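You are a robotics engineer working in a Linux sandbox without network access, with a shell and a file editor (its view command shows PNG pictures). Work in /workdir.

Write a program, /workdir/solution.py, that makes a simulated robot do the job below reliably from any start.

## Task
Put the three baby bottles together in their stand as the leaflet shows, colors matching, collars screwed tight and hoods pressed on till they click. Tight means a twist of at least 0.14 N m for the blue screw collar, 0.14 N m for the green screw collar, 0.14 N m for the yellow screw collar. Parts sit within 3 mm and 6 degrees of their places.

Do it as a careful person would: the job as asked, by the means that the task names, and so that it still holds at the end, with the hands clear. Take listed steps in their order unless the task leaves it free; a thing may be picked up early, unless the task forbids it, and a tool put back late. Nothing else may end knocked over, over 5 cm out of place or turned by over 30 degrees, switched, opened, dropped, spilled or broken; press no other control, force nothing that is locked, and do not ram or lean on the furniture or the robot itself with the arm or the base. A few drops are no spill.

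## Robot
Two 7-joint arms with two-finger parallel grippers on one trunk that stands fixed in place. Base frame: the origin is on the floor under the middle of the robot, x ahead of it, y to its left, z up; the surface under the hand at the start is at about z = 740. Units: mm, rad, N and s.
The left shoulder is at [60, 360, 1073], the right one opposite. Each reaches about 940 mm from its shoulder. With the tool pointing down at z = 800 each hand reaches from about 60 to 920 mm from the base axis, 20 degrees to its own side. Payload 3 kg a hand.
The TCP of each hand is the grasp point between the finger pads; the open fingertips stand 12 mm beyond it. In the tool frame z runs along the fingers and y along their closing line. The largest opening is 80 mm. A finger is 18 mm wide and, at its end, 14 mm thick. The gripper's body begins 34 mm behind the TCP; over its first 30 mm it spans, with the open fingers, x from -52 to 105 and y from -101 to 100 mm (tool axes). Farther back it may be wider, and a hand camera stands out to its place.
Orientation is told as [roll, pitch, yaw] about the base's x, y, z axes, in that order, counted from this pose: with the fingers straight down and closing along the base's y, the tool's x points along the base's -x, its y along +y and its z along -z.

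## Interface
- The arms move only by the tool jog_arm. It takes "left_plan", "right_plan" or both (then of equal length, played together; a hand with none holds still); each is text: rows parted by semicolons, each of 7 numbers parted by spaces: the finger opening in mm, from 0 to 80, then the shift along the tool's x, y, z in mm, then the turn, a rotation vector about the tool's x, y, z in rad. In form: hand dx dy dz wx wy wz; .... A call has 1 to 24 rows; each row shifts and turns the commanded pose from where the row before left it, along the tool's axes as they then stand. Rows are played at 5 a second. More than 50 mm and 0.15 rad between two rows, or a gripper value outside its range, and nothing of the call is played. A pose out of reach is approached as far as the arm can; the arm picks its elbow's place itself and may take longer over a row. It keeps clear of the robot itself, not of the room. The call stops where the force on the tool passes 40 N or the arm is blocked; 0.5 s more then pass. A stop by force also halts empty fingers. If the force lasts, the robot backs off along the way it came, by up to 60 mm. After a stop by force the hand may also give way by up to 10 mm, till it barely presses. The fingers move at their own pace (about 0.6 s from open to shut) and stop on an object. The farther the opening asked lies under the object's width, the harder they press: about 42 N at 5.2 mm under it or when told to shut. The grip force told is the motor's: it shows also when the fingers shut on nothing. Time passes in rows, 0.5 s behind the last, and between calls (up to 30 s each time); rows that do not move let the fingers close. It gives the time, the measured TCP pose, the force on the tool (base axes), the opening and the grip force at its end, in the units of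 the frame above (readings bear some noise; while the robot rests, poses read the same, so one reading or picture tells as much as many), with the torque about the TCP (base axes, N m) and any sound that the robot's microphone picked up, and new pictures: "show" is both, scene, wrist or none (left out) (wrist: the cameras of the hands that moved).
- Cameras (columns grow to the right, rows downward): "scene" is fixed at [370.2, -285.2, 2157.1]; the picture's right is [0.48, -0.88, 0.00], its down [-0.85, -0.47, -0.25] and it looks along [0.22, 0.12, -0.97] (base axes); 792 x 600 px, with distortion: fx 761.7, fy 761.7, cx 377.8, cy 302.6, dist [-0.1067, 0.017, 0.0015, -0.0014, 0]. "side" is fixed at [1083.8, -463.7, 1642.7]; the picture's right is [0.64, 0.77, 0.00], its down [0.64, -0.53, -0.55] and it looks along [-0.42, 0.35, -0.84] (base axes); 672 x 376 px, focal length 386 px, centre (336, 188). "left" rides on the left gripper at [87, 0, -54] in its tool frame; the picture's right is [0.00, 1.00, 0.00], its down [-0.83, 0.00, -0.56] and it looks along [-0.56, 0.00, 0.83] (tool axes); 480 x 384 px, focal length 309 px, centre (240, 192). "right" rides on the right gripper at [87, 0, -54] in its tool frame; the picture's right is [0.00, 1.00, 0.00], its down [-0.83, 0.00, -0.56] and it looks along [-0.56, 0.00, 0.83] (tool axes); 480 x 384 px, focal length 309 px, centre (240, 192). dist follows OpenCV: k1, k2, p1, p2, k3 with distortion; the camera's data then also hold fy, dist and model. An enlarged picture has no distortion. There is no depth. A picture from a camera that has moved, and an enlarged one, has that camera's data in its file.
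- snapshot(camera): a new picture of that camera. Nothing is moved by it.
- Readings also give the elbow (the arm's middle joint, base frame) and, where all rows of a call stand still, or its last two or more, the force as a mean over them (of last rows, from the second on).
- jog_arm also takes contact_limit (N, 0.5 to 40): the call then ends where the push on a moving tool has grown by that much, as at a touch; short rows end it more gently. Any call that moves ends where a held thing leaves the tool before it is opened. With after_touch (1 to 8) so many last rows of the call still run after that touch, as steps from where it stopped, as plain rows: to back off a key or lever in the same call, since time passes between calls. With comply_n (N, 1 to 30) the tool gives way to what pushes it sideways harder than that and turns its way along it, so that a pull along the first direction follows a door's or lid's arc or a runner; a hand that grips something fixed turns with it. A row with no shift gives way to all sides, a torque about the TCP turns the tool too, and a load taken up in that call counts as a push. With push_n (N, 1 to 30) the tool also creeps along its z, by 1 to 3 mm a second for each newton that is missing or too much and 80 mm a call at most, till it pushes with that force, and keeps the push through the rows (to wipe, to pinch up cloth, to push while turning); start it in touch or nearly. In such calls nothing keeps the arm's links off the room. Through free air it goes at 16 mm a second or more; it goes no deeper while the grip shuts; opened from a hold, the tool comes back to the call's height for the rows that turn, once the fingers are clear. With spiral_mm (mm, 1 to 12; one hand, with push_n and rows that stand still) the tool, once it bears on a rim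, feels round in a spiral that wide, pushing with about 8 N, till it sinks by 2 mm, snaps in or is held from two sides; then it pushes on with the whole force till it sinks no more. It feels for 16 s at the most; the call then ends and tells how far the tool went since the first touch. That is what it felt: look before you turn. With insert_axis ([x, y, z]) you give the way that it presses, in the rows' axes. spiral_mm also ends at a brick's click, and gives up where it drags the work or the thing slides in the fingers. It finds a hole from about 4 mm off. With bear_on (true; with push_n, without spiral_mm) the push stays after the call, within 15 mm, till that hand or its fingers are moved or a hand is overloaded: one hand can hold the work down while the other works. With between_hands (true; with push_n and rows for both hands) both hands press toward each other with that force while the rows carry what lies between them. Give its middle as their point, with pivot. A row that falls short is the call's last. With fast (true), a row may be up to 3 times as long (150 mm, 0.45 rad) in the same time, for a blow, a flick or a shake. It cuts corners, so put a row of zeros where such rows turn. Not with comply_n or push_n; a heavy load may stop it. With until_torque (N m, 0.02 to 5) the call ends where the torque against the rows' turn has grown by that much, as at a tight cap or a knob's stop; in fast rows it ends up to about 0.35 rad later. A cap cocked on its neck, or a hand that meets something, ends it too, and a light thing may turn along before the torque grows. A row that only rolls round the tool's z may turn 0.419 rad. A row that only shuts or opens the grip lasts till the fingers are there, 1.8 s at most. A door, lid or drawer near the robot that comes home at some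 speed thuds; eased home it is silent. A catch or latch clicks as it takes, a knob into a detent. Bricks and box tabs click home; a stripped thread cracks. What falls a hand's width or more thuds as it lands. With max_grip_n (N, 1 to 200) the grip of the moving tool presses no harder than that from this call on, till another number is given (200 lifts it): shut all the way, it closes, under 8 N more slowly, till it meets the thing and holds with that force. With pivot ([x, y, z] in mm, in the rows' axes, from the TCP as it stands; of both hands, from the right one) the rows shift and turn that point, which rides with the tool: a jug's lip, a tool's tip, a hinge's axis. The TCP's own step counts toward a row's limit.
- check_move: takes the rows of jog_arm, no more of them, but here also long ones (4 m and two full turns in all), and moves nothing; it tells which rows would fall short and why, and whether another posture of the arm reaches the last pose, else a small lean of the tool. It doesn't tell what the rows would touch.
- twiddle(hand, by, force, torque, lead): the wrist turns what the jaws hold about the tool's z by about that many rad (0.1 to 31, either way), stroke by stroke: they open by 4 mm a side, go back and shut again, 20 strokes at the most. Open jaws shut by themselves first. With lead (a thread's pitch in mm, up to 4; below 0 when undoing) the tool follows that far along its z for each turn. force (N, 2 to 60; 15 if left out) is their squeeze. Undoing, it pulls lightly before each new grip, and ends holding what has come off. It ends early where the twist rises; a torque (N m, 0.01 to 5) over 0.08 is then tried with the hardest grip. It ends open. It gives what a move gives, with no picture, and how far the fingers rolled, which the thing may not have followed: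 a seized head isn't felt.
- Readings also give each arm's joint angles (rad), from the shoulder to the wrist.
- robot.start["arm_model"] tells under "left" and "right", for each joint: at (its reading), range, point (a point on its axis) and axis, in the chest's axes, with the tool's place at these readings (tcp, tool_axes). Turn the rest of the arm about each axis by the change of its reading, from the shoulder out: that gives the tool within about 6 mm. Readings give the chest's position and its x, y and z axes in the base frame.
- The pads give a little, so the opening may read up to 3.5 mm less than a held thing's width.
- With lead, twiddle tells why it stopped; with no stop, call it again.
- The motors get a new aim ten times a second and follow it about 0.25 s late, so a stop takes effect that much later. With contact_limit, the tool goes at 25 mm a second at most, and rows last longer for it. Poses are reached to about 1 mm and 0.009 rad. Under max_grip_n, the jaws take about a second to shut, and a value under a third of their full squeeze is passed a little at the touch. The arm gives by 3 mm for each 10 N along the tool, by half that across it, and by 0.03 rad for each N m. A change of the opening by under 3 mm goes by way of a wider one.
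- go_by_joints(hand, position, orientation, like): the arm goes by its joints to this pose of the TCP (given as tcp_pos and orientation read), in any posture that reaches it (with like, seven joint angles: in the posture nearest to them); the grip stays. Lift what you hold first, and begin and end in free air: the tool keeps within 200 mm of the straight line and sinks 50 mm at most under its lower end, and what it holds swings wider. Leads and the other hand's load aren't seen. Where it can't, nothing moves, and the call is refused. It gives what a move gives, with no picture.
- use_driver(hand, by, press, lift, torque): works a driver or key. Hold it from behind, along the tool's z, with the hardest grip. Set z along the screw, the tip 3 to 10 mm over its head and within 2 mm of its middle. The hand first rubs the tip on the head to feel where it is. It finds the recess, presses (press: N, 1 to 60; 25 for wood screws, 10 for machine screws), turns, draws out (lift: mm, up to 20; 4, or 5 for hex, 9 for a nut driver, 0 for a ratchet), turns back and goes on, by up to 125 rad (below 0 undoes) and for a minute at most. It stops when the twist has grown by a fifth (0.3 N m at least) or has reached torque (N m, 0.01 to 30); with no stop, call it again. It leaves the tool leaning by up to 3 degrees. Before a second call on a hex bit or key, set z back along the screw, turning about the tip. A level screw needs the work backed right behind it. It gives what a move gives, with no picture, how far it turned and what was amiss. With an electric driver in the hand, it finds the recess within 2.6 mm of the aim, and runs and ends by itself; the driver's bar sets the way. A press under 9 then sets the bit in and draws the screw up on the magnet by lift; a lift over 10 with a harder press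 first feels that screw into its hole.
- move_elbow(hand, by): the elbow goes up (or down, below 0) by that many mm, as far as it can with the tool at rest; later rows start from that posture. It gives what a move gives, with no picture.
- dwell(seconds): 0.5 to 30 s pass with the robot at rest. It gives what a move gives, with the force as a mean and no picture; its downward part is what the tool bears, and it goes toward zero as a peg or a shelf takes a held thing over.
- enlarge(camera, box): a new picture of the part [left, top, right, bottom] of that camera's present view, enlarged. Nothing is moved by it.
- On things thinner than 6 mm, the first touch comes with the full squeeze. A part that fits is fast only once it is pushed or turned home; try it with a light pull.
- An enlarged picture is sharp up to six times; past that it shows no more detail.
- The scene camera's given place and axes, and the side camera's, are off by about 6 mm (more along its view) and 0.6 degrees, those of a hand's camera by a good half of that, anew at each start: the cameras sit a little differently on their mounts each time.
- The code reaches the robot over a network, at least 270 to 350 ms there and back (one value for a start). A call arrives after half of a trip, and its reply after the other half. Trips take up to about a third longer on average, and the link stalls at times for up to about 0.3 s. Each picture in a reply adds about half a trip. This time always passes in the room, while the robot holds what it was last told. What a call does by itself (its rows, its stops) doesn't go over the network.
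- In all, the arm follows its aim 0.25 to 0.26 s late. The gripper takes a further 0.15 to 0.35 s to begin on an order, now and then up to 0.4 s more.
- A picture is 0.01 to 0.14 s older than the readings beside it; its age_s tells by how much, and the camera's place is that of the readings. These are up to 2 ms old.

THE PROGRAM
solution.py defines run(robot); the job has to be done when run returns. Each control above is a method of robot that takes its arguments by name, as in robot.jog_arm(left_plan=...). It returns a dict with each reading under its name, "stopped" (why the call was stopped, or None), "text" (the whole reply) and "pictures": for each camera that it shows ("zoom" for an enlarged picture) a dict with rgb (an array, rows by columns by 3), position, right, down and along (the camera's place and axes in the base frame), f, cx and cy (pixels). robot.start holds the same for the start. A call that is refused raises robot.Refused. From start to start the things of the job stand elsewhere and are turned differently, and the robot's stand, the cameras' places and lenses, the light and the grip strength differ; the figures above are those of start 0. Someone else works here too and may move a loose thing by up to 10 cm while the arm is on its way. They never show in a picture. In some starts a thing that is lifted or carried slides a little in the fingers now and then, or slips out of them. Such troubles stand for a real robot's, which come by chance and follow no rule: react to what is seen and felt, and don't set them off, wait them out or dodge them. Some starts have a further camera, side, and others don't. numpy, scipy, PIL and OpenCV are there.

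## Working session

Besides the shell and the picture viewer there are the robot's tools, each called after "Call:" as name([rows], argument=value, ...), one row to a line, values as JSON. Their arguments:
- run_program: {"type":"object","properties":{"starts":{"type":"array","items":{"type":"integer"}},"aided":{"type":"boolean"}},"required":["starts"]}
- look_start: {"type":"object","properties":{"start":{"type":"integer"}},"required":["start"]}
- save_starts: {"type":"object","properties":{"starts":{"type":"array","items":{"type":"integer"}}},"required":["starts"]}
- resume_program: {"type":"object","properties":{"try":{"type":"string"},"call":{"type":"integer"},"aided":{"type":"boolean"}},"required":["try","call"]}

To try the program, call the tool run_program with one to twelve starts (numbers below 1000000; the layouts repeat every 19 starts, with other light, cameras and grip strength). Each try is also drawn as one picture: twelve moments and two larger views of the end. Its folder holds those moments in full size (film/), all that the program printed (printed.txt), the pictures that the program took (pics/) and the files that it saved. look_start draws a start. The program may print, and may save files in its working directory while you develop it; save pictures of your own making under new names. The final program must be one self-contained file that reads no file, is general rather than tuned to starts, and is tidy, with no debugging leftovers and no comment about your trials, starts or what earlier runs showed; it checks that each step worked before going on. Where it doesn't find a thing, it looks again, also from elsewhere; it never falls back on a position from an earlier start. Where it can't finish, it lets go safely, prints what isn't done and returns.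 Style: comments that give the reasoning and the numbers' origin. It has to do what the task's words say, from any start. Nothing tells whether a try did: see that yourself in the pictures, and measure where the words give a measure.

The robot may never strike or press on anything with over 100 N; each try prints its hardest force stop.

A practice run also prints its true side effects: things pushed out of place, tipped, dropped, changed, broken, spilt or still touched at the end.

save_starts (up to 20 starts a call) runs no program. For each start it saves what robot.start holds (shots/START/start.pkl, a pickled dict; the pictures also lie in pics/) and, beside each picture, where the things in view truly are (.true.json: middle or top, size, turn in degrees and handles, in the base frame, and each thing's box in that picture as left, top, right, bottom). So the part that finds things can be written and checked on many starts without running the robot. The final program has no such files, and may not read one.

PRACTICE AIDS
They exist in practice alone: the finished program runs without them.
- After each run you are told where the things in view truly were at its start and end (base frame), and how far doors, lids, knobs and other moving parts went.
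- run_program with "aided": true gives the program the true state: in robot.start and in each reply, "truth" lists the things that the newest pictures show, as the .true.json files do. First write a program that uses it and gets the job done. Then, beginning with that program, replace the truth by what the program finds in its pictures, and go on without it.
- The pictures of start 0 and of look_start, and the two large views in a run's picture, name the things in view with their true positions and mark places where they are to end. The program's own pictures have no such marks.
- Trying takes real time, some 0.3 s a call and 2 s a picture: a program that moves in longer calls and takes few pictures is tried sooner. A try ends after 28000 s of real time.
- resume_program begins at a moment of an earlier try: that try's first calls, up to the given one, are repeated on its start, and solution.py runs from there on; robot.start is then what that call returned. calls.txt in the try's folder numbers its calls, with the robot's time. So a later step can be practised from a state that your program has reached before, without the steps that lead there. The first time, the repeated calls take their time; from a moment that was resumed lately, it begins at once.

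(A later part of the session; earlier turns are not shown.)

```bash
cd /workdir; wc -l src/*; cat src/60_job.py
```

```text
    63 src/00_head.py
   132 src/10_things.py
   393 src/20_vision.py
   230 src/30_arm.py
   264 src/40_plan.py
   256 src/50_table.py
   669 src/60_job.py
  2007 total

# --------------------------------------------------------------------------
# The job
# --------------------------------------------------------------------------

CARRY_GRIP = 25         # N; the parts weigh a few tenths of a newton
THREAD = 6.0            # how far a collar goes down from where it first rests: two turns of 3 mm
TIGHT = 0.24            # N m; the 0.14 asked for, and four times the torque reading's noise
CLEAR = 190             # over the table, a hand passes the finished bottles with 20 mm to spare
HIGH = 290              # from this height a hand's camera sees the table's whole depth
PATIENCE = 8            # failures of one chore, after which it is left undone


def mounting(kind, colour):
    return f"put the {colour} bottle in its ring" if kind == "bottle" else f"put the {kind} on the {colour} bottle"


class Job:
    def __init__(self, robot):
        self.robot = robot
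        self.arms = [Arm(robot, "left"), Arm(robot, "right")]
        self.table = None
        self.unchecked = set()    # the colours whose stacks are due for a look
        self.caught = set()       # the parts that can't be lifted off their bottles any more
        self.fast = set()         # of those, the ones that are tight or have clicked
        self.first_seen = {}      # each collar's height in the picture before its first stroke

    # ---- getting about

    def obstacles(self):
        return self.table.obstacles() if self.table else Obstacles([], None)

    def other(self, arm):
        return self.arms[arm is self.arms[0]]

    def nearest(self, point, arms=None):
        return min(arms or self.arms, key=lambda arm: gap(arm.shoulder, point))

    def park(self, arm):
        """Beside the table's front corner, clear of the other arm and of the scene camera's view."""
        rest = Pose.tilted([420, 520 * arm.sign, TABLE + HIGH], 0.0)
        if np.linalg.norm(arm.pose.position - rest.position) > 10:
            arm.move(route(arm, rest, self.obstacles()))
            arm.raise_elbow()

    def go(self, arm, pose, opening=None):
        """Only one arm works over the table at a time."""
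        self.park(self.other(arm))
        arm.move(route(arm, pose, self.obstacles()), opening)
        arm.raise_elbow()

    def look(self, arm):
        view = arm.look()
        if self.table:
            view.known = self.table.known + ([arm.pose.carry(arm.held)] if arm.held else [])
        return view

    def look_at(self, arm, spot, height, swing=0.0):
        """A picture with a spot of the table in its middle, as far as reach and the leaflet allow."""
        yaw = arm.bearing(spot) + swing
        # The camera is 87 mm behind the TCP and 54 mm over it, and looks 34 degrees ahead.
        pose = Pose.tilted(spot - (0.675 * (height + 34) - 87) * heading(yaw), yaw).at_height(TABLE + height)
        obstacles = self.obstacles()
        while pose.position[0] > 400 and (arm.reserve(pose) < AMPLE_RESERVE
                                          or obstacles.room(arm, pose, 80) < AMPLE_ROOM):
            pose = pose.shifted(-10 * heading(arm.bearing(pose.position)))
        self.go(arm, pose, None if arm.held else 80)
        return self.look(arm)

    def look_around(self):
        """Pictures of the whole table, each with its arm: four from straight ahead, then more from other sides."""
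        for places in (((540, 420, 0), (540, 130, 0)),
                       ((600, 620, 0.3), (720, 400, -1.2), (700, 100, 1.2), (480, 270, 0), (700, 60, -1.2))):
            for arm, (x, y, yaw) in itertools.product(self.arms, places):
                self.go(arm, Pose.tilted([x, y * arm.sign, TABLE + HIGH], yaw * arm.sign), 80)
                yield arm, self.look(arm)

    # ---- finding things

    def survey(self):
        """Find everything, and learn how the hands' cameras sit on their mounts."""
        for arm in self.arms:
            self.park(arm)
        overview = [View(self.robot.snapshot(camera=camera)["pictures"][camera])
                    for camera in ("scene", "side") if camera in self.robot.start["pictures"]]
        for view in overview:
            view.sort_colours(view.table_colour())
        views = {arm: [] for arm in self.arms}
        for count, (arm, view) in enumerate(self.look_around(), 1):
            views[arm].append(view)
            if count >= 4:
                near = [view for own in views.values() for view in own]
                leaflet = find_leaflet(near + overview)
                things, missing = take_stock(near, leaflet)
                note("survey", count, missing, leaflet)
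                if leaflet and not missing:
                    break
        if any(kind == "ring" for kind, _ in missing):
            raise Trouble("the stand isn't seen")
        self.table = Table(things, leaflet)
        self.table.loose += [Thing(kind, colour, self.table.rings[1].foot, lost=True) for kind, colour in missing]
        for arm in self.arms:
            arm.sightings = views[arm]

    def calibrate(self, arm):
        """Look at one thing from three sides: a camera that sits off shows it in three places."""
        marks = [thing for thing in self.table.known if thing.kind in ("ring", "collar", "nipple")]
        mark = min(marks, key=lambda thing: gap(thing.foot, [640, 200 * arm.sign]) + 60 * (thing.kind == "nipple"))
        # 150 mm is just over the loose bottles.
        views = arm.sightings + [self.look_at(arm, mark.foot, 150, swing) for swing in (-1.3, 0, 1.3)]
        arm.camera_error = camera_error(views, self.table.known)
        note("camera", arm.camera_error.round(3).tolist())
        for view in views:
            self.table.notice(view.corrected(arm.camera_error))

    def search(self, part):
        """Find a part that has been moved or has fallen: around its last place first, then all over the table."""
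        part.lost, examined = True, []
        arm = self.nearest(part.foot)
        for _, view in itertools.chain([(arm, self.look_at(arm, part.foot, HIGH))], self.look_around()):
            self.table.follow_stand(view)
            self.table.notice(view)
            for spot in self.table.stray_spots(view, part):
                if all(gap(spot, other) > 40 for other in examined):
                    examined.append(spot)
                    views = [self.look_at(self.nearest(spot), spot, CLEAR, swing) for swing in (-1.2, 0, 1.2)]
                    seen, score = locate(views, part, spot, self.table.leaflet)
                    note("locate", part, spot.round(), seen.middle.round(1), seen.axis.round(2), round(score, 2))
                    if score > 0.25:
                        self.table.found(part, seen)
                        return
        raise Trouble(f"the {part} is nowhere to be seen")

    def find_stand(self, arm):
        for swing in (0, 0.8, -0.8):
            view = self.look_at(arm, self.table.rings[1].foot, HIGH, swing)
            self.table.notice(view)
            if self.table.follow_stand(view):
                return
        raise Trouble("the stand is nowhere to be seen")

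    def over_stack(self, colour, grips, rise):
        """Hover `rise` mm over the best of grips() at a ring, once the stand is seen to be there.

        Gives that grip and the picture taken from it.
        """
        stack, confirmed = self.table.stacks[colour], False
        for _ in range(4):
            grip = best_of([grip for grip in grips() if self.table.plain_view(colour, grip.pose.yaw)],
                           self.table.obstacles(stack))
            if not grip:
                raise Trouble(f"the hand can't get at the {colour} ring")
            self.go(grip.arm, grip.pose.shifted(rise * UP), None if grip.arm.held else grip.opening)
            view, before = self.look(grip.arm), stack[0].foot
            if self.table.follow_stand(view, colour) or confirmed:
                if gap(before, stack[0].foot) < 15:
                    return grip, view
            else:
                # Either it is gone, or the hand and what it holds hide too much of it.
                self.find_stand(grip.arm)
                confirmed = gap(before, stack[0].foot) < 5
        raise Trouble("the stand keeps moving")

    # ---- taking and putting down

    def pick(self, grip, part):
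        """Take a loose part and lift it."""
        arm, before = grip.arm, replace(part)
        self.go(arm, grip.pose.shifted(HOVER * UP), grip.opening)
        if part not in self.table.notice(self.look(arm)):
            self.search(part)
            if part in self.table.loose and gap(part.foot, before.foot) < 20:
                self.go(arm, grip.pose.shifted(HOVER * UP), grip.opening)
        if part not in self.table.loose or gap(part.foot, before.foot) >= 20 or part.axis @ before.axis < 0.98:
            raise Trouble(f"the {part} was not where it had been")
        pose = grip.pose.shifted(part.foot - before.foot)
        if self.table.obstacles([part]).room(arm, pose, grip.opening) < LEAST_ROOM - 2:
            raise Trouble(f"there is less room around the {part} than it seemed")
        self.close_on(arm, pose, part, CARRY_GRIP)
        if part.stands:
            # The fingers have centred it; while it is still on the table, one picture tells where it is in them.
            seen, share = settle(self.look(arm), part)
            arm.held = arm.pose.take(seen if share > 0.3 else part)
            note("held", arm.held.foot.round(1), (seen.foot - part.foot).round(1), round(share, 2))
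        else:
            arm.held = centred(arm.pose.take(part), grip.square)
        self.table.loose.remove(part)
        arm.move([arm.aim.shifted(15 * UP)])

    def close_on(self, arm, pose, part, force, exact=1.5, width=None):
        """Come down around a part from above, to within `exact` mm, and shut the fingers on it."""
        if arm.approach(np.zeros(3), pose.position, 6, exact):
            raise Trouble(f"the hand met something over the {part}")
        if abs(arm.pose.position[2] - pose.position[2]) > max(exact - 0.2, 0.8):
            arm.feel(arm.aim.shifted((pose.position[2] - arm.pose.position[2]) * UP))
        arm.grip(0, force)
        # The pads give by up to 3.5 mm.
        if arm.width < EMPTY or part.axis[2] == 1 and not -4 < arm.width - (width or HANDLING[part.kind].width) < 3:
            raise Trouble(f"the fingers shut to {arm.width} mm on the {part}")

    def check_grip(self, arm, view):
        """Measure how the held part lies in the fingers now, as it may have slid; tells whether it was seen."""
        def measured(model, spread):
            x, shares = fit(lambda x: [(view, arm.pose.carry(model(x)))], spread, (10, 5, 2.5, 1.5))
            note("grip", x.round(2).tolist(), shares.round(2))
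            return model(x), shares[0]

        # The pads keep it in their middle and square to them; it can slide and swing between them.
        swung, swung_share = measured(lambda x: arm.held.moved(x[:3], [*x[3:], 0], np.zeros(3)),
                                      [4, 0.5, 6, 0.015, 0.15])
        # One camera can hardly tell a slight swing from a shift along its view. The part's weight draws it
        # straight down, so that is taken to have happened unless the picture clearly shows more.
        sunk, sunk_share = measured(lambda x: arm.held.moved(x[0] * UP @ arm.pose.axes), [8])
        if max(swung_share, sunk_share) < 0.3:
            return False
        arm.held = sunk if sunk_share > swung_share - 0.12 else swung
        return True

    def lower(self, arm, foot, yaw, entry, beyond):
        """Lower the held part onto `foot`, or `beyond` mm past it, until it rests; gives how far over it that is.

        Its way may be barred from `entry` mm over that place on, so it is centred just above.
        """
        pose = placing(arm.held, foot, yaw)
        offset = (foot - pose.position) @ pose.axes
        if np.linalg.norm(pose.lean - arm.aim.lean) > 0.015:
            arm.move([pose.at_height(arm.aim.position[2])])
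        if not arm.approach(offset, foot + 3 * UP, entry - 3, 0.6):
            arm.feel(arm.aim.shifted(-(3 + beyond) * UP), TOUCH - 1, 1.5)
        return (arm.pose.position + arm.pose.axes @ offset - foot)[2]

    def let_go(self, arm, rise=HOVER):
        arm.release()
        arm.move([arm.aim.shifted(rise * UP)], stride=18)

    def resting_place(self, arm, held, part, takers, keep_clear):
        """A free spot, and the grip there, where an arm can stand a part for one of `takers`, now or later."""
        now, later = self.table.obstacles([part]), self.table.obstacles([part], filled=part.kind != "bottle")
        for foot in self.table.free_spots(part, keep_clear):
            there = Thing(part.kind, part.colour, foot)
            able = [taker for taker in takers if reaches(taker, grip_pose(there, 0.0), AMPLE_RESERVE + 4)]
            if able and gap(foot, arm.shoulder) < 900:
                put = best_of(resting_grips(arm, held, foot), now)
                get = put and put.cost < 9 and best_of(upright_grips(able, there), later)
                if get and get.cost < 7:
                    return foot, put
        return None

    def put_down(self, arm, takers=(), keep_clear=()):
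        """Stand the held part on a free spot of the table, as upright as the hand can; gives it."""
        part = arm.pose.carry(arm.held)
        place = (self.resting_place(arm, arm.held, part, takers or self.takers(part), keep_clear)
                 or self.resting_place(arm, arm.held, part, self.arms, ()))
        if not place:
            raise Trouble(f"there is no place for the {part}")
        foot, grip = place
        self.go(arm, grip.pose.shifted(HOVER * UP))
        view = self.look(arm)
        self.table.notice(view)
        seen = self.check_grip(arm, view)
        pose = placing(arm.held, foot, grip.pose.yaw)
        if self.table.obstacles().room(arm, pose, grip.opening, arm.held) < LEAST_ROOM - 2:
            raise Trouble(f"the place for the {part} isn't free")
        short = self.lower(arm, foot, grip.pose.yaw, 6, 25)
        part = arm.pose.carry(arm.held)
        note("put", round(short, 1), round(part.tilt, 2))
        if seen and abs(short) < 4 and part.tilt < 0.15:
            part = Thing(part.kind, part.colour, np.array([*part.foot[:2], TABLE]))
        else:
            part.lost = True
        self.table.loose.append(part)
        self.let_go(arm)
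        if part not in self.table.notice(self.look(arm)):
            self.search(part)
        return part

    def set_aside(self, part, takers, keep_clear=()):
        """Stand a part where one of `takers` can take it with an upright hand."""
        grips = [best_of(upright_grips([arm], part, TILTS), self.table.obstacles([part])) for arm in self.arms]
        for grip in sorted(filter(None, grips), key=lambda grip: grip.cost):
< truncated lines 290-401 >
...ase(there) + self.table.base(halfway)
        for part in self.table.standing:
            if min(gap(part.foot, disc.foot) - disc.shape.radius for disc in swept) < part.shape.radius + 4:
                self.set_aside(part, self.arms, there)
        # It is taken by whatever is uppermost, best in its middle.
        stacks = [list(self.table.stacks.values())[k] for k in (1, 0, 2)]
        stack = next((stack for stack in stacks
                      if best_of(upright_grips(self.arms, stack[-1], TILTS), self.table.obstacles(stack))), stacks[0])
        grip, view = self.over_stack(stack[0].colour, lambda: upright_grips(self.arms, stack[-1], TILTS), HOVER)
        self.table.notice(view)
        if gap(middle, rings[1].foot) > 10:
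            raise Trouble("the stand was not where it had been")
        arm, handle = grip.arm, stack[-1]
        self.close_on(arm, grip_pose(handle, grip.pose.yaw, grip.tilt), handle, 200)
        start, way = arm.pose, handle.moved(shift, angle * UP, middle).foot - handle.foot
        arm.feel(Pose.tilted(arm.aim.position + way, grip.pose.yaw + angle, grip.tilt), 2 * TOUCH, 4)
        share = gap(arm.pose.position, start.position) / max(np.linalg.norm(way), 1)
        self.table.move_stand(share * shift, share * angle)
        self.let_go(arm)
        self.find_stand(arm)
        if not self.stand_in_reach():
            raise Trouble("the stand is still too far away")

    def hemmed_in(self, part):
        """Whether a hand can get at a part now, but hardly once bottles stand in the rings."""
        grips = upright_grips(self.arms, part, TILTS)
        later = best_of(grips, self.table.obstacles([part], filled=True))
        now = best_of(grips, self.table.obstacles([part]))
        return bool(now) and (not later or later.cost > max(9, now.cost + 2))

    # ---- the leaflet's steps

    def parts_for(self, kind, colour):
        return [part for part in self.table.standing if part.kind == kind and part.colour in (colour, "amber")]

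    def fetch(self, kind, colour):
        """Take the part for this bottle with an arm that reaches its ring; gives that arm."""
        workers = self.workers(self.table.stacks[colour][0])
        for _ in range(2):
            parts = self.parts_for(kind, colour)
            if not parts or not workers:
                break
            grips = {part: best_of(upright_grips(workers, part), self.table.obstacles([part])) for part in parts}
            part = min(parts, key=lambda part: gap(part.foot, workers[0].shoulder) / 500
                       + (grips[part].cost if grips[part] else 1000))
            if grips[part]:
                self.pick(grips[part], part)
                return grips[part].arm
            self.set_aside(part, workers)
        raise Trouble(f"the {kind} for the {colour} bottle can't be reached")

    def mount(self, kind, colour):
        """Put a part in its ring or on its bottle."""
        stack = self.table.stacks[colour]
        arm = self.fetch(kind, colour)
        entry = max(thing.top for thing in stack) - TABLE - HANDLING[kind].seat
        grip, view = self.over_stack(
            colour, lambda: resting_grips(arm, arm.held, self.table.seated(kind, colour).foot), entry + 30)
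        if not self.check_grip(arm, view):
            raise Trouble(f"the {arm.held} isn't seen in the fingers")
        if kind != "bottle" and not self.table.inspect(view, colour, 1):
            raise Trouble(f"the {colour} bottle isn't seen in its ring")
        part, arm.heard = self.table.seated(kind, colour), ""
        short = self.lower(arm, part.foot, grip.pose.yaw, entry, 6)
        note("short", round(short, 1), arm.force)
        if 3.5 < short < entry + 3 and not arm.clicked:
            # It stands on the rim of what it should slip into or over.
            arm.play([arm.aim] * 3, push_n=6, spiral_mm=3)
            short = arm.pose.carry(arm.held).foot[2] - part.foot[2]
            note("spiral", round(short, 1), arm.force)
        # A few mm may be only that it has slid in the fingers, and a collar that has met its thread
        # would lift the bottle with it. So it is let go all the same, and the next look tells.
        if short > 10 and not arm.clicked:
            raise Trouble(f"the {part} came to rest {short:.0f} mm over its place")
        stack.append(part)
        self.unchecked.add(colour)
        arm.held = None
        if kind == "hood":
            self.press(arm, part)
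        self.let_go(arm)

    def survey_stack(self, colour, rise, swing=0.0):
        """Hover over a stack with an empty hand, swung to one side; gives the arm and its picture."""
        stack = self.table.stacks[colour]
        arm = self.nearest(stack[0].foot, self.workers(stack[0]))
        if gap(self.other(arm).pose.position, stack[0].foot) < 15:
            arm = self.other(arm)

        def grips():
            return [replace(grip, cost=4 * abs(grip.pose.yaw - arm.bearing(stack[0].foot) - swing))
                    for grip in upright_grips([arm], stack[-1])]

        return arm, self.over_stack(colour, grips, rise)[1]

    def check(self, colour):
        """See that the uppermost part of a stack sits within the 3 mm and 6 degrees asked for."""
        stack = self.table.stacks[colour]
        part = stack[-1]
        for swing in (0, 0.7, -0.7):
            arm, view = self.survey_stack(colour, HOVER, swing)
            seen = self.table.inspect(view, colour)
            # It can't sit too low, so that side is left to the picture's error.
            if seen and -4 < seen.foot[2] - part.foot[2] < 2.5 and seen.tilt < 0.09:
                self.unchecked.remove(colour)
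                return
            leaning = self.table.askew(view, colour)
            if leaning:
                self.straighten(arm, stack, leaning)
                raise Trouble("it had jammed askew in its ring")
        if part not in self.caught:
            self.table.loose.append(replace(stack.pop(), lost=True))
        raise Trouble(f"the {part} isn't seen to sit in its place")

    def straighten(self, arm, stack, leaning):
        """Take a stack's uppermost part where it leans to, and bring it back over the ring."""
        height = HANDLING[leaning.kind].height
        upright = replace(leaning, foot=leaning.at(height) - height * UP)
        # The pads can only turn it upright along their closing line, and a slight lift eases the jam.
        grips = [replace(grip, cost=12 * abs(heading(grip.pose.yaw) @ leaning.axis) / leaning.tilt)
                 for grip in upright_grips([arm], upright, TILTS[:5])]
        grip = best_of(grips, self.table.obstacles(stack))
        if grip:
            self.go(arm, grip.pose.shifted(HOVER * UP), grip.opening + 4)
            self.close_on(arm, grip.pose, leaning, CARRY_GRIP)
            way = (stack[0].foot - upright.foot) * [1, 1, 0]
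            arm.feel(arm.aim.shifted(way + 3 * UP), 2 * TOUCH, 3)
            arm.feel(arm.aim.shifted(-8 * UP), TOUCH, 2)
            self.let_go(arm)

    def press(self, arm, hood):
        """Press a hood home, and harder as long as it hasn't been heard to snap on."""
        for push in (8, 16, 28):
            arm.play([arm.aim] * 5, push_n=push)
            note("press", push, arm.force, arm.heard)
            if arm.clicked:
                self.caught.add(hood)
                self.fast.add(hood)
                return

    def press_again(self, colour):
        """If a hood neither clicks nor stands high after the hardest push, it had snapped on unheard."""
        hood = self.table.stacks[colour][-1]
        arm, _ = self.survey_stack(colour, HOVER)
        self.close_on(arm, grip_pose(hood, arm.aim.yaw), hood, 200, 0.7)
        arm.heard = ""
        self.press(arm, hood)
        self.caught.add(hood)
        self.let_go(arm)
        seen = self.table.inspect(self.survey_stack(colour, HOVER)[1], colour)
        if not arm.clicked and not (seen and seen.foot[2] - hood.foot[2] < 2):
            raise Trouble(f"the {hood} doesn't click")
        self.fast.add(hood)

    def screw(self, colour):
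        """Turn a collar down, stroke by stroke, and tighten it.

        The bottle is loose in its ring, so only friction under it keeps it from turning along:
        about 0.012 N m for each newton that the hand pushes down. 10 N do while the thread runs
        free; tightening takes 28 N, and the bottle then slips before the thread could strip.
        """
        collar, stops = self.table.stacks[colour][-1], 0
        for stroke in range(14):
            arm, view = self.survey_stack(colour, 34)
            seen = self.table.inspect(view, colour)
            if not seen:
                raise Trouble(f"the {collar} isn't seen on its bottle")
            # A picture tells its height up to 2 mm off, but how that has changed to 0.4 mm.
            sunk = np.clip(self.first_seen.setdefault(collar, seen.foot[2]) - seen.foot[2], 0, THREAD)
            collar.foot[2] = TABLE + HANDLING["collar"].seat - sunk
            # The twist has to show twice, from fresh grips, as a jolt of the hand can mimic it once.
            if stops >= 2 and sunk > THREAD - 2:
                self.fast.add(collar)
                return
            # Three long strokes bring it to within 0.3 mm of its seat.
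            free_run = sunk < THREAD - 1.3 and stroke < 5
            angle, push, twist = (4.0, 10, 0.3) if free_run else (1.6, 28, 0.08)
            # The fingertips take its narrow top, 2 mm over the ribbed band. That is a ledge for them to push on;
            # on the band they could slide down until the palm met the nipples' tips.
            pose = Pose.tilted(collar.at(10.5 + 2 + 12), arm.bearing(collar.foot) - 0.3 * arm.sign + angle / 2)
            looking = arm.aim.yaw
            arm.roll(pose.yaw)
            self.close_on(arm, pose, collar, 200, 0.7, width=40)
            self.caught.add(collar)
            arm.play([arm.aim] * 4, push_n=push)
            # Should the bottle keep slipping first, twice the torque's noise has to do as a margin.
            stopped = arm.play(arm.path([replace(arm.aim, yaw=arm.aim.yaw - angle)], 1, twist),
                               push_n=push, until_torque=TIGHT if stroke < 8 else 0.19)
            stops = stops + 1 if not free_run and "torque" in (stopped or "") else 0
            self.let_go(arm, 24)
            arm.roll(looking)
        raise Trouble(f"the {collar} doesn't get tight")

    # ---- all of it

    def chores(self):
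        """What is to do as things stand, most urgent first: a description, a method and its arguments."""
        if not self.table:
            yield "find the stand and the parts", self.survey
            return
        if any(arm.held for arm in self.arms):
            yield from ((f"put down the {arm.held}", self.put_down, arm) for arm in self.arms if arm.held)
            return
        for arm in reversed(self.arms):
            if not arm.camera_error.any():
                yield f"calibrate the {arm.side} camera", self.calibrate, arm
        yield from ((f"find the {part}", self.search, part) for part in self.table.loose if part.lost)
        yield from ((f"stand up the {part}", self.stand_up, part)
                    for part in self.table.loose if not part.lost and not part.stands)
        if not self.stand_in_reach():
            yield "draw the stand within reach", self.draw_stand_near
        stacks = self.table.stacks
        yield from ((f"check the {colour} bottle", self.check, colour)
                    for colour in stacks if colour in self.unchecked and len(stacks[colour]) > 1)
        if any(len(stack) == 1 for stack in stacks.values()):
            yield from ((f"bring out the {part}", self.set_aside, part, self.takers(part))
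                        for part in self.table.standing if part.kind != "bottle" and self.hemmed_in(part))
        for (level, kind), (colour, stack) in itertools.product(enumerate(ORDER, 1), stacks.items()):
            if len(stack) == level and self.parts_for(kind, colour) and (kind != "hood" or stack[-1] in self.fast):
                yield mounting(kind, colour), self.mount, kind, colour
            elif len(stack) == level + 1 and kind == "collar" and stack[-1] not in self.fast:
                yield f"screw the {colour} collar tight", self.screw, colour
            elif len(stack) == level + 1 and kind == "hood" and stack[-1] not in self.fast:
                yield f"press the {colour} hood on", self.press_again, colour

    def recover(self):
        """After a trouble: see what the hands still hold, and bring empty ones up into free air."""
        self.unchecked = set(COLOURS)
        for arm in self.arms:
            if arm.held:
                # Fingers that have lost a part take a moment to shut.
                arm.read(self.robot.dwell(seconds=1))
                if arm.width < EMPTY:
                    part, arm.held = arm.pose.carry(arm.held), None
                    # Lost over its place, it has most likely dropped in; the check that is due will tell.
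                    if not self.table.adopt(part, 30):
                        self.table.loose.append(replace(part, lost=True))
            with contextlib.suppress(Trouble):
                if not arm.held:
                    arm.release()
                    arm.move([arm.aim.at_height(max(arm.aim.position[2], TABLE + CLEAR))], stride=18)

    def work(self):
        failures = collections.Counter()
        # The job takes some 35 chores; the limit only ends one that keeps being undone.
        for _ in range(250):
            name, method, *arguments = next((chore for chore in self.chores() if failures[chore[0]] < PATIENCE),
                                            (None, None))
            if not name:
                break
            note("CHORE", name)
            try:
                method(*arguments)
            except (Trouble, ValueError, cv2.error) as trouble:    # a picture that shows nothing can upset a fit
                print(f"While trying to {name}: {trouble}.")
                note(_tb.format_exc() if not isinstance(trouble, Trouble) else "")
                failures[name] += 1
                self.recover()

    def finish(self):
        """Take the hands away, and tell what is not done."""
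        for arm in self.arms:
            with contextlib.suppress(Trouble):
                if arm.held:
                    arm.feel(arm.aim.at_height(TABLE))
                    self.let_go(arm)
                self.park(arm)
        undone = [name for name, *_ in self.chores()]
        for colour, stack in self.table.stacks.items() if self.table else ():
            undone += [mounting(kind, colour) for kind in ORDER[len(stack) - 1:]]
        print("Not done: " + "; ".join(dict.fromkeys(undone)) + "." if undone else "All three bottles are put together.")


def run(robot):
    job = Job(robot)
    try:
        job.work()
    finally:
        job.finish()
```

```bash
cd /workdir; cat src/50_table.py
```

```text
# --------------------------------------------------------------------------
# What is where
# --------------------------------------------------------------------------

RING_PITCH = 76.0
ORDER = ("bottle", "nipple", "collar", "hood")
WANTED = [(kind, colour) for kind in ("ring", "bottle", "collar", "hood") for colour in COLOURS]
WANTED += [("nipple", "amber")] * 3


class Table:
    """The loose parts, the stand with what has been put on it, and the leaflet."""

    def __init__(self, things, leaflet):
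        self.leaflet = leaflet
        self.loose = [thing for thing in things if thing.kind != "ring"]
        # The rings are moulded in a row, so they are set exactly on their common line.
        rings = [thing for thing in things if thing.kind == "ring"]
        first, last = max(itertools.combinations(rings, 2), key=lambda pair: gap(pair[0].foot, pair[1].foot))
        middle, line = np.mean([ring.foot for ring in rings], axis=0), unit(last.foot - first.foot)
        rings.sort(key=lambda ring: ring.foot @ line)
        self.stacks = {ring.colour: [replace(ring, foot=middle + (k - 1) * RING_PITCH * line)]
                       for k, ring in enumerate(rings)}
        # Whatever lies between the things that stand on the table is table too.
        self.top = cv2.convexHull(np.float32([thing.foot[:2] for thing in self.loose + self.base()]))

    @property
    def rings(self):
        return [stack[0] for stack in self.stacks.values()]

    @property
    def mounted(self):
        return [thing for stack in self.stacks.values() for thing in stack]

    @property
    def known(self):
        return [thing for thing in self.loose if not thing.lost] + self.mounted

    @property
    def standing(self):
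        return [thing for thing in self.loose if thing.stands]

    def base(self, rings=None):
        first, middle, last = (ring.foot for ring in rings or self.rings)
        line = unit(last - first)
        return [Thing("base", "white", middle * [1, 1, 0] + TABLE * UP + u * line + v * np.cross(UP, line))
                for u in np.linspace(-98, 98, 6) for v in (-21, 21)]

    def obstacles(self, without=(), filled=False):
        """What is in the hand's way now or, if `filled`, once the three bottles are finished."""
        things = self.known + self.base()
        if filled:
            things = [thing for thing in things if thing.kind != "bottle"]
            things += [self.seated("hood", colour) for colour in self.stacks]
        return Obstacles([thing for thing in things if thing not in without], self.leaflet)

    def seated(self, kind, colour):
        """A part where it is to go: in the ring, or on the bottle once that stands there."""
        under = self.stacks[colour][:2][-1]
        return Thing(kind, "amber" if kind == "nipple" else colour,
                     np.array([*under.foot[:2], TABLE + HANDLING[kind].seat]))

    def free_spots(self, part, keep_clear):
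        """Places on the table with room for a part, the nearest and least crowded first."""
        others = [thing for thing in self.loose if thing is not part and not thing.lost]
        spots = []
        for x, y in itertools.product(range(480, 860, 14), range(-560, 561, 14)):
            foot = np.array([x, y, TABLE])
            nearest = min([gap(foot, thing.middle) - thing.footprint for thing in others], default=100)
            inside = cv2.pointPolygonTest(self.top, (x, y), True)
            aloof = min(gap(foot, thing.middle) for thing in [*self.rings, *keep_clear])
            # A part's radius and an open finger beside it make 45 mm.
            if nearest > 36 and aloof > 80 and inside > -5:
                crowding = max(56 - nearest, 0) + 0.5 * max(125 - aloof, 0) + max(15 - inside, 0)
                spots.append((gap(foot, part.foot) + 10 * crowding, foot))
        return [foot for _, foot in sorted(spots, key=lambda spot: spot[0])]

    # ---- the loose parts in pictures

    def notice(self, view):
        """Bring the loose parts up to date with a picture; gives those that it shows for sure."""
        sure = []
        for thing in self.loose:
            if not thing.lost and view.shows(view.project(thing.at(thing.shape.coloured_middle))):
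                seen, share = settle(view, thing)
                if share * overlap(view, seen) > 0.35:
                    thing.foot = seen.foot
                    sure.append(thing)
        for kind, colour in dict.fromkeys((thing.kind, thing.colour) for thing in self.standing if thing not in sure):
            for seen, score in detect(view, kind, colour):
                unsure = [thing for thing in self.standing
                          if (thing.kind, thing.colour) == (kind, colour) and thing not in sure]
                thing = min(unsure, key=lambda thing: gap(thing.foot, seen.foot), default=None)
                if thing and score > 0.55 and self.could_stand(thing, seen, view):
                    thing.foot = seen.foot
                    sure.append(thing)
        return sure

    def could_stand(self, thing, seen, view):
        """A place is not believed if it is taken, or if the leaflet's pictures are in the line of sight."""
        if self.leaflet and self.leaflet.hides(view, seen.at(seen.shape.coloured_middle)):
            return False
        return gap(seen.foot, thing.foot) < 130 and all(gap(seen.foot, other.middle) > 28
                                                        for other in self.known if other is not thing)

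    def stray_spots(self, view, part):
        """Where a picture shows a part's colour and nothing known accounts for it, nearest to its last place first."""
        spots = [view.on_level(pixel, TABLE + 20) for pixel in blobs(view, strays(view, part.colour))]
        spots = [spot for spot in spots if spot is not None and not (self.leaflet and self.leaflet.hides(view, spot))]
        return sorted(spots, key=lambda spot: gap(spot, part.foot))

    def found(self, part, seen):
        """Take note of how a lost part lies; it may even have dropped into its place."""
        part.foot, part.axis, part.lost = seen.foot, seen.axis, False
        if seen.tilt < 0.15 and abs(seen.foot[2] - TABLE) < 4:
            part.foot[2], part.axis = TABLE, UP
        elif seen.tilt < 0.1 and abs(seen.foot[2] - TABLE - HANDLING[part.kind].seat) < 4 and self.adopt(part, 5):
            self.loose.remove(part)

    def adopt(self, part, within):
        """Count a part as put in its place if it is that near to a stack that is due for it; tells whether it is."""
        for colour, stack in self.stacks.items():
            seat = self.seated(part.kind, colour)
            if seat.colour == part.colour and len(stack) == ORDER.index(part.kind) + 1 and gap(part.foot, seat.foot) < within:
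                stack.append(seat)
                return True
        return False

    # ---- the stand in pictures

    def move_stand(self, shift, angle):
        middle = self.rings[1].foot
        for thing in self.mounted:
            thing.foot = thing.moved([*shift[:2], 0], angle * UP, middle).foot

    def follow_stand(self, view, colour=None):
        """Fit the stand, by its rings and the bottles' bands, to a picture; tells whether it is there.

        It takes two colours to tell how the stand is turned, but the one `colour` will do if it hasn't moved.
        A band counts half, since alone it would fit a bottle anywhere.
        """
        marks = [thing for stack in self.stacks.values() for thing in stack[:2]]
        middle = self.rings[1].foot

        def attempt(shift, angle):
            x, shares = fit(lambda x: [(view, mark.moved([*shift + x[:2], 0], (angle + x[2]) * UP, middle))
                                       for mark in marks], [15, 15, 0.15], (8, 4, 2))
            shift, angle = shift + x[:2], angle + x[2]
            scores = dict.fromkeys(COLOURS, 0.0)
            for mark, share in zip(marks, shares):
                scores[mark.colour] += share if mark.kind == "ring" else share / 2
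            unmoved = colour and np.hypot(*shift) + RING_PITCH * abs(angle) < 8
            note("stand", {c: round(s, 2) for c, s in scores.items()}, shift.round(1), round(angle, 3))
            return max(sorted(scores.values())[1], scores[colour] if unmoved else 0), shift, angle

        best = attempt(np.zeros(2), 0.0)
        if best[0] < 0.45:
            best = max([best] + [attempt(*guess) for guess in self.stand_guesses(view)], key=lambda result: result[0])
        if best[0] >= 0.45:
            self.move_stand(*best[1:])
        return best[0] >= 0.45

    def stand_guesses(self, view):
        """Shifts and turns that put two rings onto two patches of their colours."""
        middle = self.rings[1].foot
        spots = {ring: [view.on_level(pixel, ring.top - 8) for pixel in blobs(view, view.mask[ring.colour])]
                 for ring in self.rings}
        for one, other in itertools.combinations(self.rings, 2):
            for a, b in itertools.product(spots[one], spots[other]):
                if a is None or b is None or abs(gap(a, b) - gap(one.foot, other.foot)) > 20:
                    continue
                was, now = other.foot - one.foot, b - a
                angle = wrap(np.arctan2(now[1], now[0]) - np.arctan2(was[1], was[0]))
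                shift = (a + b) / 2 - middle - turn(angle * UP) @ ((one.foot + other.foot) / 2 - middle)
                # With a bottle in the ring, only the near side of either shows.
                for depth in (0, 20):
                    yield shift[:2] + depth * unit(((a + b) / 2 - view.position)[:2]), angle

    def plain_view(self, colour, yaw):
        """Whether a hand over this ring, at this yaw, sees it past the other bottles."""
        camera = self.stacks[colour][0].foot - RING_PITCH * heading(yaw)
        return all(gap(camera, stack[0].foot) > 36 for stack in self.stacks.values() if len(stack) > 1)

    def inspect(self, view, colour, level=-1):
        """Measure a bottle, which has 2 mm of play in its ring, and one part of its stack; gives that, or None."""
        stack = self.stacks[colour]
        bottle, part = stack[1], stack[level]

        def model(x):
            pairs = [(view, bottle.moved([*x[:2], 0]))]
            if part is not bottle:
                pairs.append((view, part.moved([*x[:2] + x[2:4], x[4]], [*x[5:], 0])))
            return pairs

        x, shares = fit(model, [5, 5, 0.7, 0.7, 5, 0.1, 0.1], (5, 3, 1.5))
        seen = model(x)[-1][1]
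        note("inspect", part, x.round(2), shares.round(2), round(gap(bottle.foot[:2] + x[:2], stack[0].foot), 1))
        if min(shares) < 0.3 or gap(bottle.foot[:2] + x[:2], stack[0].foot) > 4:
            return None
        for thing in stack[1:]:
            thing.foot = thing.foot + [*x[:2], 0]
        return seen

    def askew(self, view, colour):
        """A bottle's play in its ring lets it jam at 10 degrees; gives the uppermost part if it is seen so."""
        ring, *_, top = self.stacks[colour]
        top = replace(top, foot=np.array([*ring.foot[:2], top.foot[2]]))

        def attempt(tip):
            x, shares = fit(lambda x: [(view, top.moved(x[2] * UP, tip + [*x[:2], 0], ring.middle))], [0.1, 0.1, 1])
            return top.moved(x[2] * UP, tip + [*x[:2], 0], ring.middle), shares[0]

        seen, share = max((attempt(0.15 * heading(k * np.pi / 4)) for k in range(8)), key=lambda result: result[1])
        note("askew", seen.axis.round(2), round(share, 2))
        return seen if share > 0.45 and 0.07 < seen.tilt < 0.28 else None


def take_stock(views, leaflet):
    """The wanted things that the pictures show, each where the pictures agree best, and those they don't."""
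    sightings = [(thing, score) for view in views for kind, colour in dict.fromkeys(WANTED)
                 for thing, score in detect(view, kind, colour)
                 if not (leaflet and leaflet.hides(view, thing.at(thing.shape.coloured_middle)))]

    def support(thing):
        return sum(score - 0.4 for other, score in sightings
                   if (other.kind, other.colour) == (thing.kind, thing.colour) and gap(other.foot, thing.foot) < 20)

    things, missing = [], list(WANTED)
    for thing, score in sorted(sightings, key=lambda sighting: -support(sighting[0]) - sighting[1]):
        if ((thing.kind, thing.colour) in missing and support(thing) > 0.12
                and all(gap(thing.foot, other.foot) > 30 for other in things)):
            missing.remove((thing.kind, thing.colour))
            things.append(thing)
    return things, missing


def camera_error(views, things):
    """How a hand's camera really sits on its mount: the error for which each thing is in one place in all views."""
    pairs = []
    for view in views:
        for index, thing in enumerate(things):
            if gap(view.position, thing.foot) < 330 and view.shows(view.project(thing.foot), 20):
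                seen, share = settle(view, thing, (8, 4, 2))
                # The hood's pale flanks make it the least exact mark.
                if share * overlap(view, seen) > 0.55 and thing.kind != "hood":
                    pairs.append((view, index))
    indices = [index for _, index in pairs]
    marks = sorted({index for index in indices if indices.count(index) > 1})
    if not marks:
        raise Trouble("nothing was seen from two sides")
    pairs = [(view, index, 6 + 2 * marks.index(index)) for view, index in pairs if index in marks]
    # The task gives the mount's error as about 3.5 mm and 0.35 degrees.
    x, _ = fit(lambda x: [(view.corrected(x[:6]), things[index].moved([*x[k:k + 2], 0])) for view, index, k in pairs],
               [3.5] * 3 + [0.006] * 3 + [10] * 2 * len(marks), (8, 4, 2, 1.5))
    return x[:6]
```

```bash
cd /workdir; sed -n 285,405p src/60_job.py
```

```text
        self.make_room(part)

    def make_room(self, part):
        """No hand can get at a part: take its nearest neighbour away for the next try."""
        for other in sorted(self.table.standing, key=lambda other: gap(other.foot, part.middle)):
            if other is not part and gap(other.foot, part.middle) < 130:
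                grip = best_of(upright_grips(self.arms, other, TILTS), self.table.obstacles([other]))
                if grip:
                    self.pick(grip, other)
                    self.put_down(grip.arm, keep_clear=[part])
                    break
        raise Trouble(f"no hand could get at the {part}")

    # ---- fallen parts

    def stand_up(self, part):
        """Take a fallen part from above and stand it on its foot."""
        grip = best_of(fallen_grips(self.arms, part), self.table.obstacles([part]))
        if not grip:
            self.make_room(part)
        note("fallen grip", grip.arm.side, grip.pose, grip.cost, grip.square)
        self.pick(grip, part)
        arm = grip.arm
        if grip.square and second_grip(arm.held):
            arm = self.hand_over(arm)
        if not self.put_down(arm).stands:
            raise Trouble(f"the {part} doesn't stand yet")

    def hand_over(self, giver):
        """Let the other hand take a part from its top, which no hand can reach while it lies; gives that arm."""
        taker, opening, obstacles = self.other(giver), opening_for(giver.held.kind), self.obstacles()
        height, yaw = second_grip(giver.held)

        def taking(part):
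            return Pose(part.at(height), yaw * giver.sign, lean_between(UP, part.axis))

        def leaning(pose):
            return [replace(pose, lean=share * pose.lean) for share in (0, 0.5, 1)]

        # The hands meet between the arms, as low as there is room, and each leans by half of the part's turn.
        for level in range(90, 400, 10):
            offer = Pose.tilted([620, 0, TABLE + level], -giver.sign * np.pi / 2, np.arccos(-giver.held.axis[2]) / 2)
            take = taking(offer.carry(giver.held))
            poses = [(giver, pose, giver.held) for pose in leaning(offer) + leaning(offer.drawn_back(150))]
            poses += [(taker, pose, take.take(offer.carry(giver.held))) for pose in leaning(take)]
            poses += [(taker, pose, None) for pose in leaning(take.drawn_back(150))]
            if min(obstacles.room(arm, pose, opening, held) for arm, pose, held in poses) >= AMPLE_ROOM:
                break
        self.go(giver, leaning(offer)[0])
        giver.move([offer])
        self.check_grip(giver, self.look(giver))
        part = giver.pose.carry(giver.held)
        take = taking(part)
        try:
            taker.move(route(taker, leaning(take.drawn_back(150))[0], obstacles), opening)
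            taker.move([take.drawn_back(150), take.drawn_back(60)])
            if taker.approach(np.zeros(3), take.position, 25, 1.0, part.axis):
                raise Trouble(f"the {taker.side} hand met something as it took over the {part}")
            taker.grip(0, CARRY_GRIP)
            if taker.width < EMPTY:
                raise Trouble(f"the {taker.side} hand missed the {part}")
            taker.held, giver.held = centred(taker.pose.take(part), True), None
        finally:
            idle, busy = (giver, taker) if taker.held else (taker, giver)
            idle.release()
            idle.move([idle.aim.drawn_back(150)])
            for arm in (idle, busy):
                arm.move([leaning(arm.aim)[0]])
        return taker

    # ---- getting within reach

    def workers(self, ring, least=LEAST_RESERVE + 1):
        """The arms that easily reach over a ring with an upright hand; if none does, those that just do."""
        pose = Pose.tilted([*ring.foot[:2], TABLE + HANDLING["hood"].seat + HANDLING["hood"].height], 0.0)
        return ([arm for arm in self.arms if reaches(arm, pose, AMPLE_RESERVE)]
                or [arm for arm in self.arms if reaches(arm, pose, least)])

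    def takers(self, part):
        """The arms that could put a part in its place; a nipple fits on any bottle."""
        rings = [ring for ring in self.table.rings if part.colour in (ring.colour, "amber")]
        return [arm for arm in self.arms if any(arm in self.workers(ring) for ring in rings)] or self.arms

    def stand_in_reach(self):
        # Before it is filled, it has to leave 3 mm for its creeping under the screwing.
        least = LEAST_RESERVE + (3 if len(self.table.mounted) == 3 else 1)
        return all(self.workers(ring, least) for ring in self.table.rings)

    def draw_stand_near(self):
        """Screwing needs an upright hand over each ring; slide the stand as little as gives that."""
        rings, middle = self.table.rings, self.table.rings[1].foot
        # A bottle spins in its ring, so only an empty stand can be turned.
        angles = np.linspace(-0.44, 0.44, 9) if len(self.table.mounted) == 3 else [0.0]
        options = []
        for dx, dy, angle in itertools.product(range(-201, 1, 3), range(-42, 43, 6), angles):
            there = [ring.moved([dx, dy, 0], angle * UP, middle) for ring in rings]
            # An upright hand reaches 803 mm from its shoulder where it hovers over a bottle.
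            reserve = 803 - max(gap(ring.foot, self.nearest(ring.foot).shoulder) for ring in there)
            if reserve > LEAST_RESERVE + 5:
                # If at all possible, it stays well within the 5 cm that count as its place.
                cost = (max(gap(a.foot, b.foot) for a, b in zip(rings, there))
                        + 4 * max(AMPLE_RESERVE - reserve, 0) + 8 * max(np.hypot(dx, dy) - 42, 0))
                options.append((cost, there, np.array([dx, dy, 0.0]), angle))
        if not options:
            raise Trouble("the stand is too far away")
        _, there, shift, angle = min(options, key=lambda option: option[0])
        halfway = [ring.moved(shift / 2, angle / 2 * UP, middle) for ring in rings]
        swept = self.table.base(there) + self.table.base(halfway)
        for part in self.table.standing:
            if min(gap(part.foot, disc.foot) - disc.shape.radius for disc in swept) < part.shape.radius + 4:
                self.set_aside(part, self.arms, there)
        # It is taken by whatever is uppermost, best in its middle.
        stacks = [list(self.table.stacks.values())[k] for k in (1, 0, 2)]
        stack = next((stack for stack in stacks
                      if best_of(upright_grips(self.arms, stack[-1], TILTS), self.table.obstacles(stack))), stacks[0])
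        grip, view = self.over_stack(stack[0].colour, lambda: upright_grips(self.arms, stack[-1], TILTS), HOVER)
        self.table.notice(view)
        if gap(middle, rings[1].foot) > 10:
            raise Trouble("the stand was not where it had been")
        arm, handle = grip.arm, stack[-1]
        self.close_on(arm, grip_pose(handle, grip.pose.yaw, grip.tilt), handle, 200)
```

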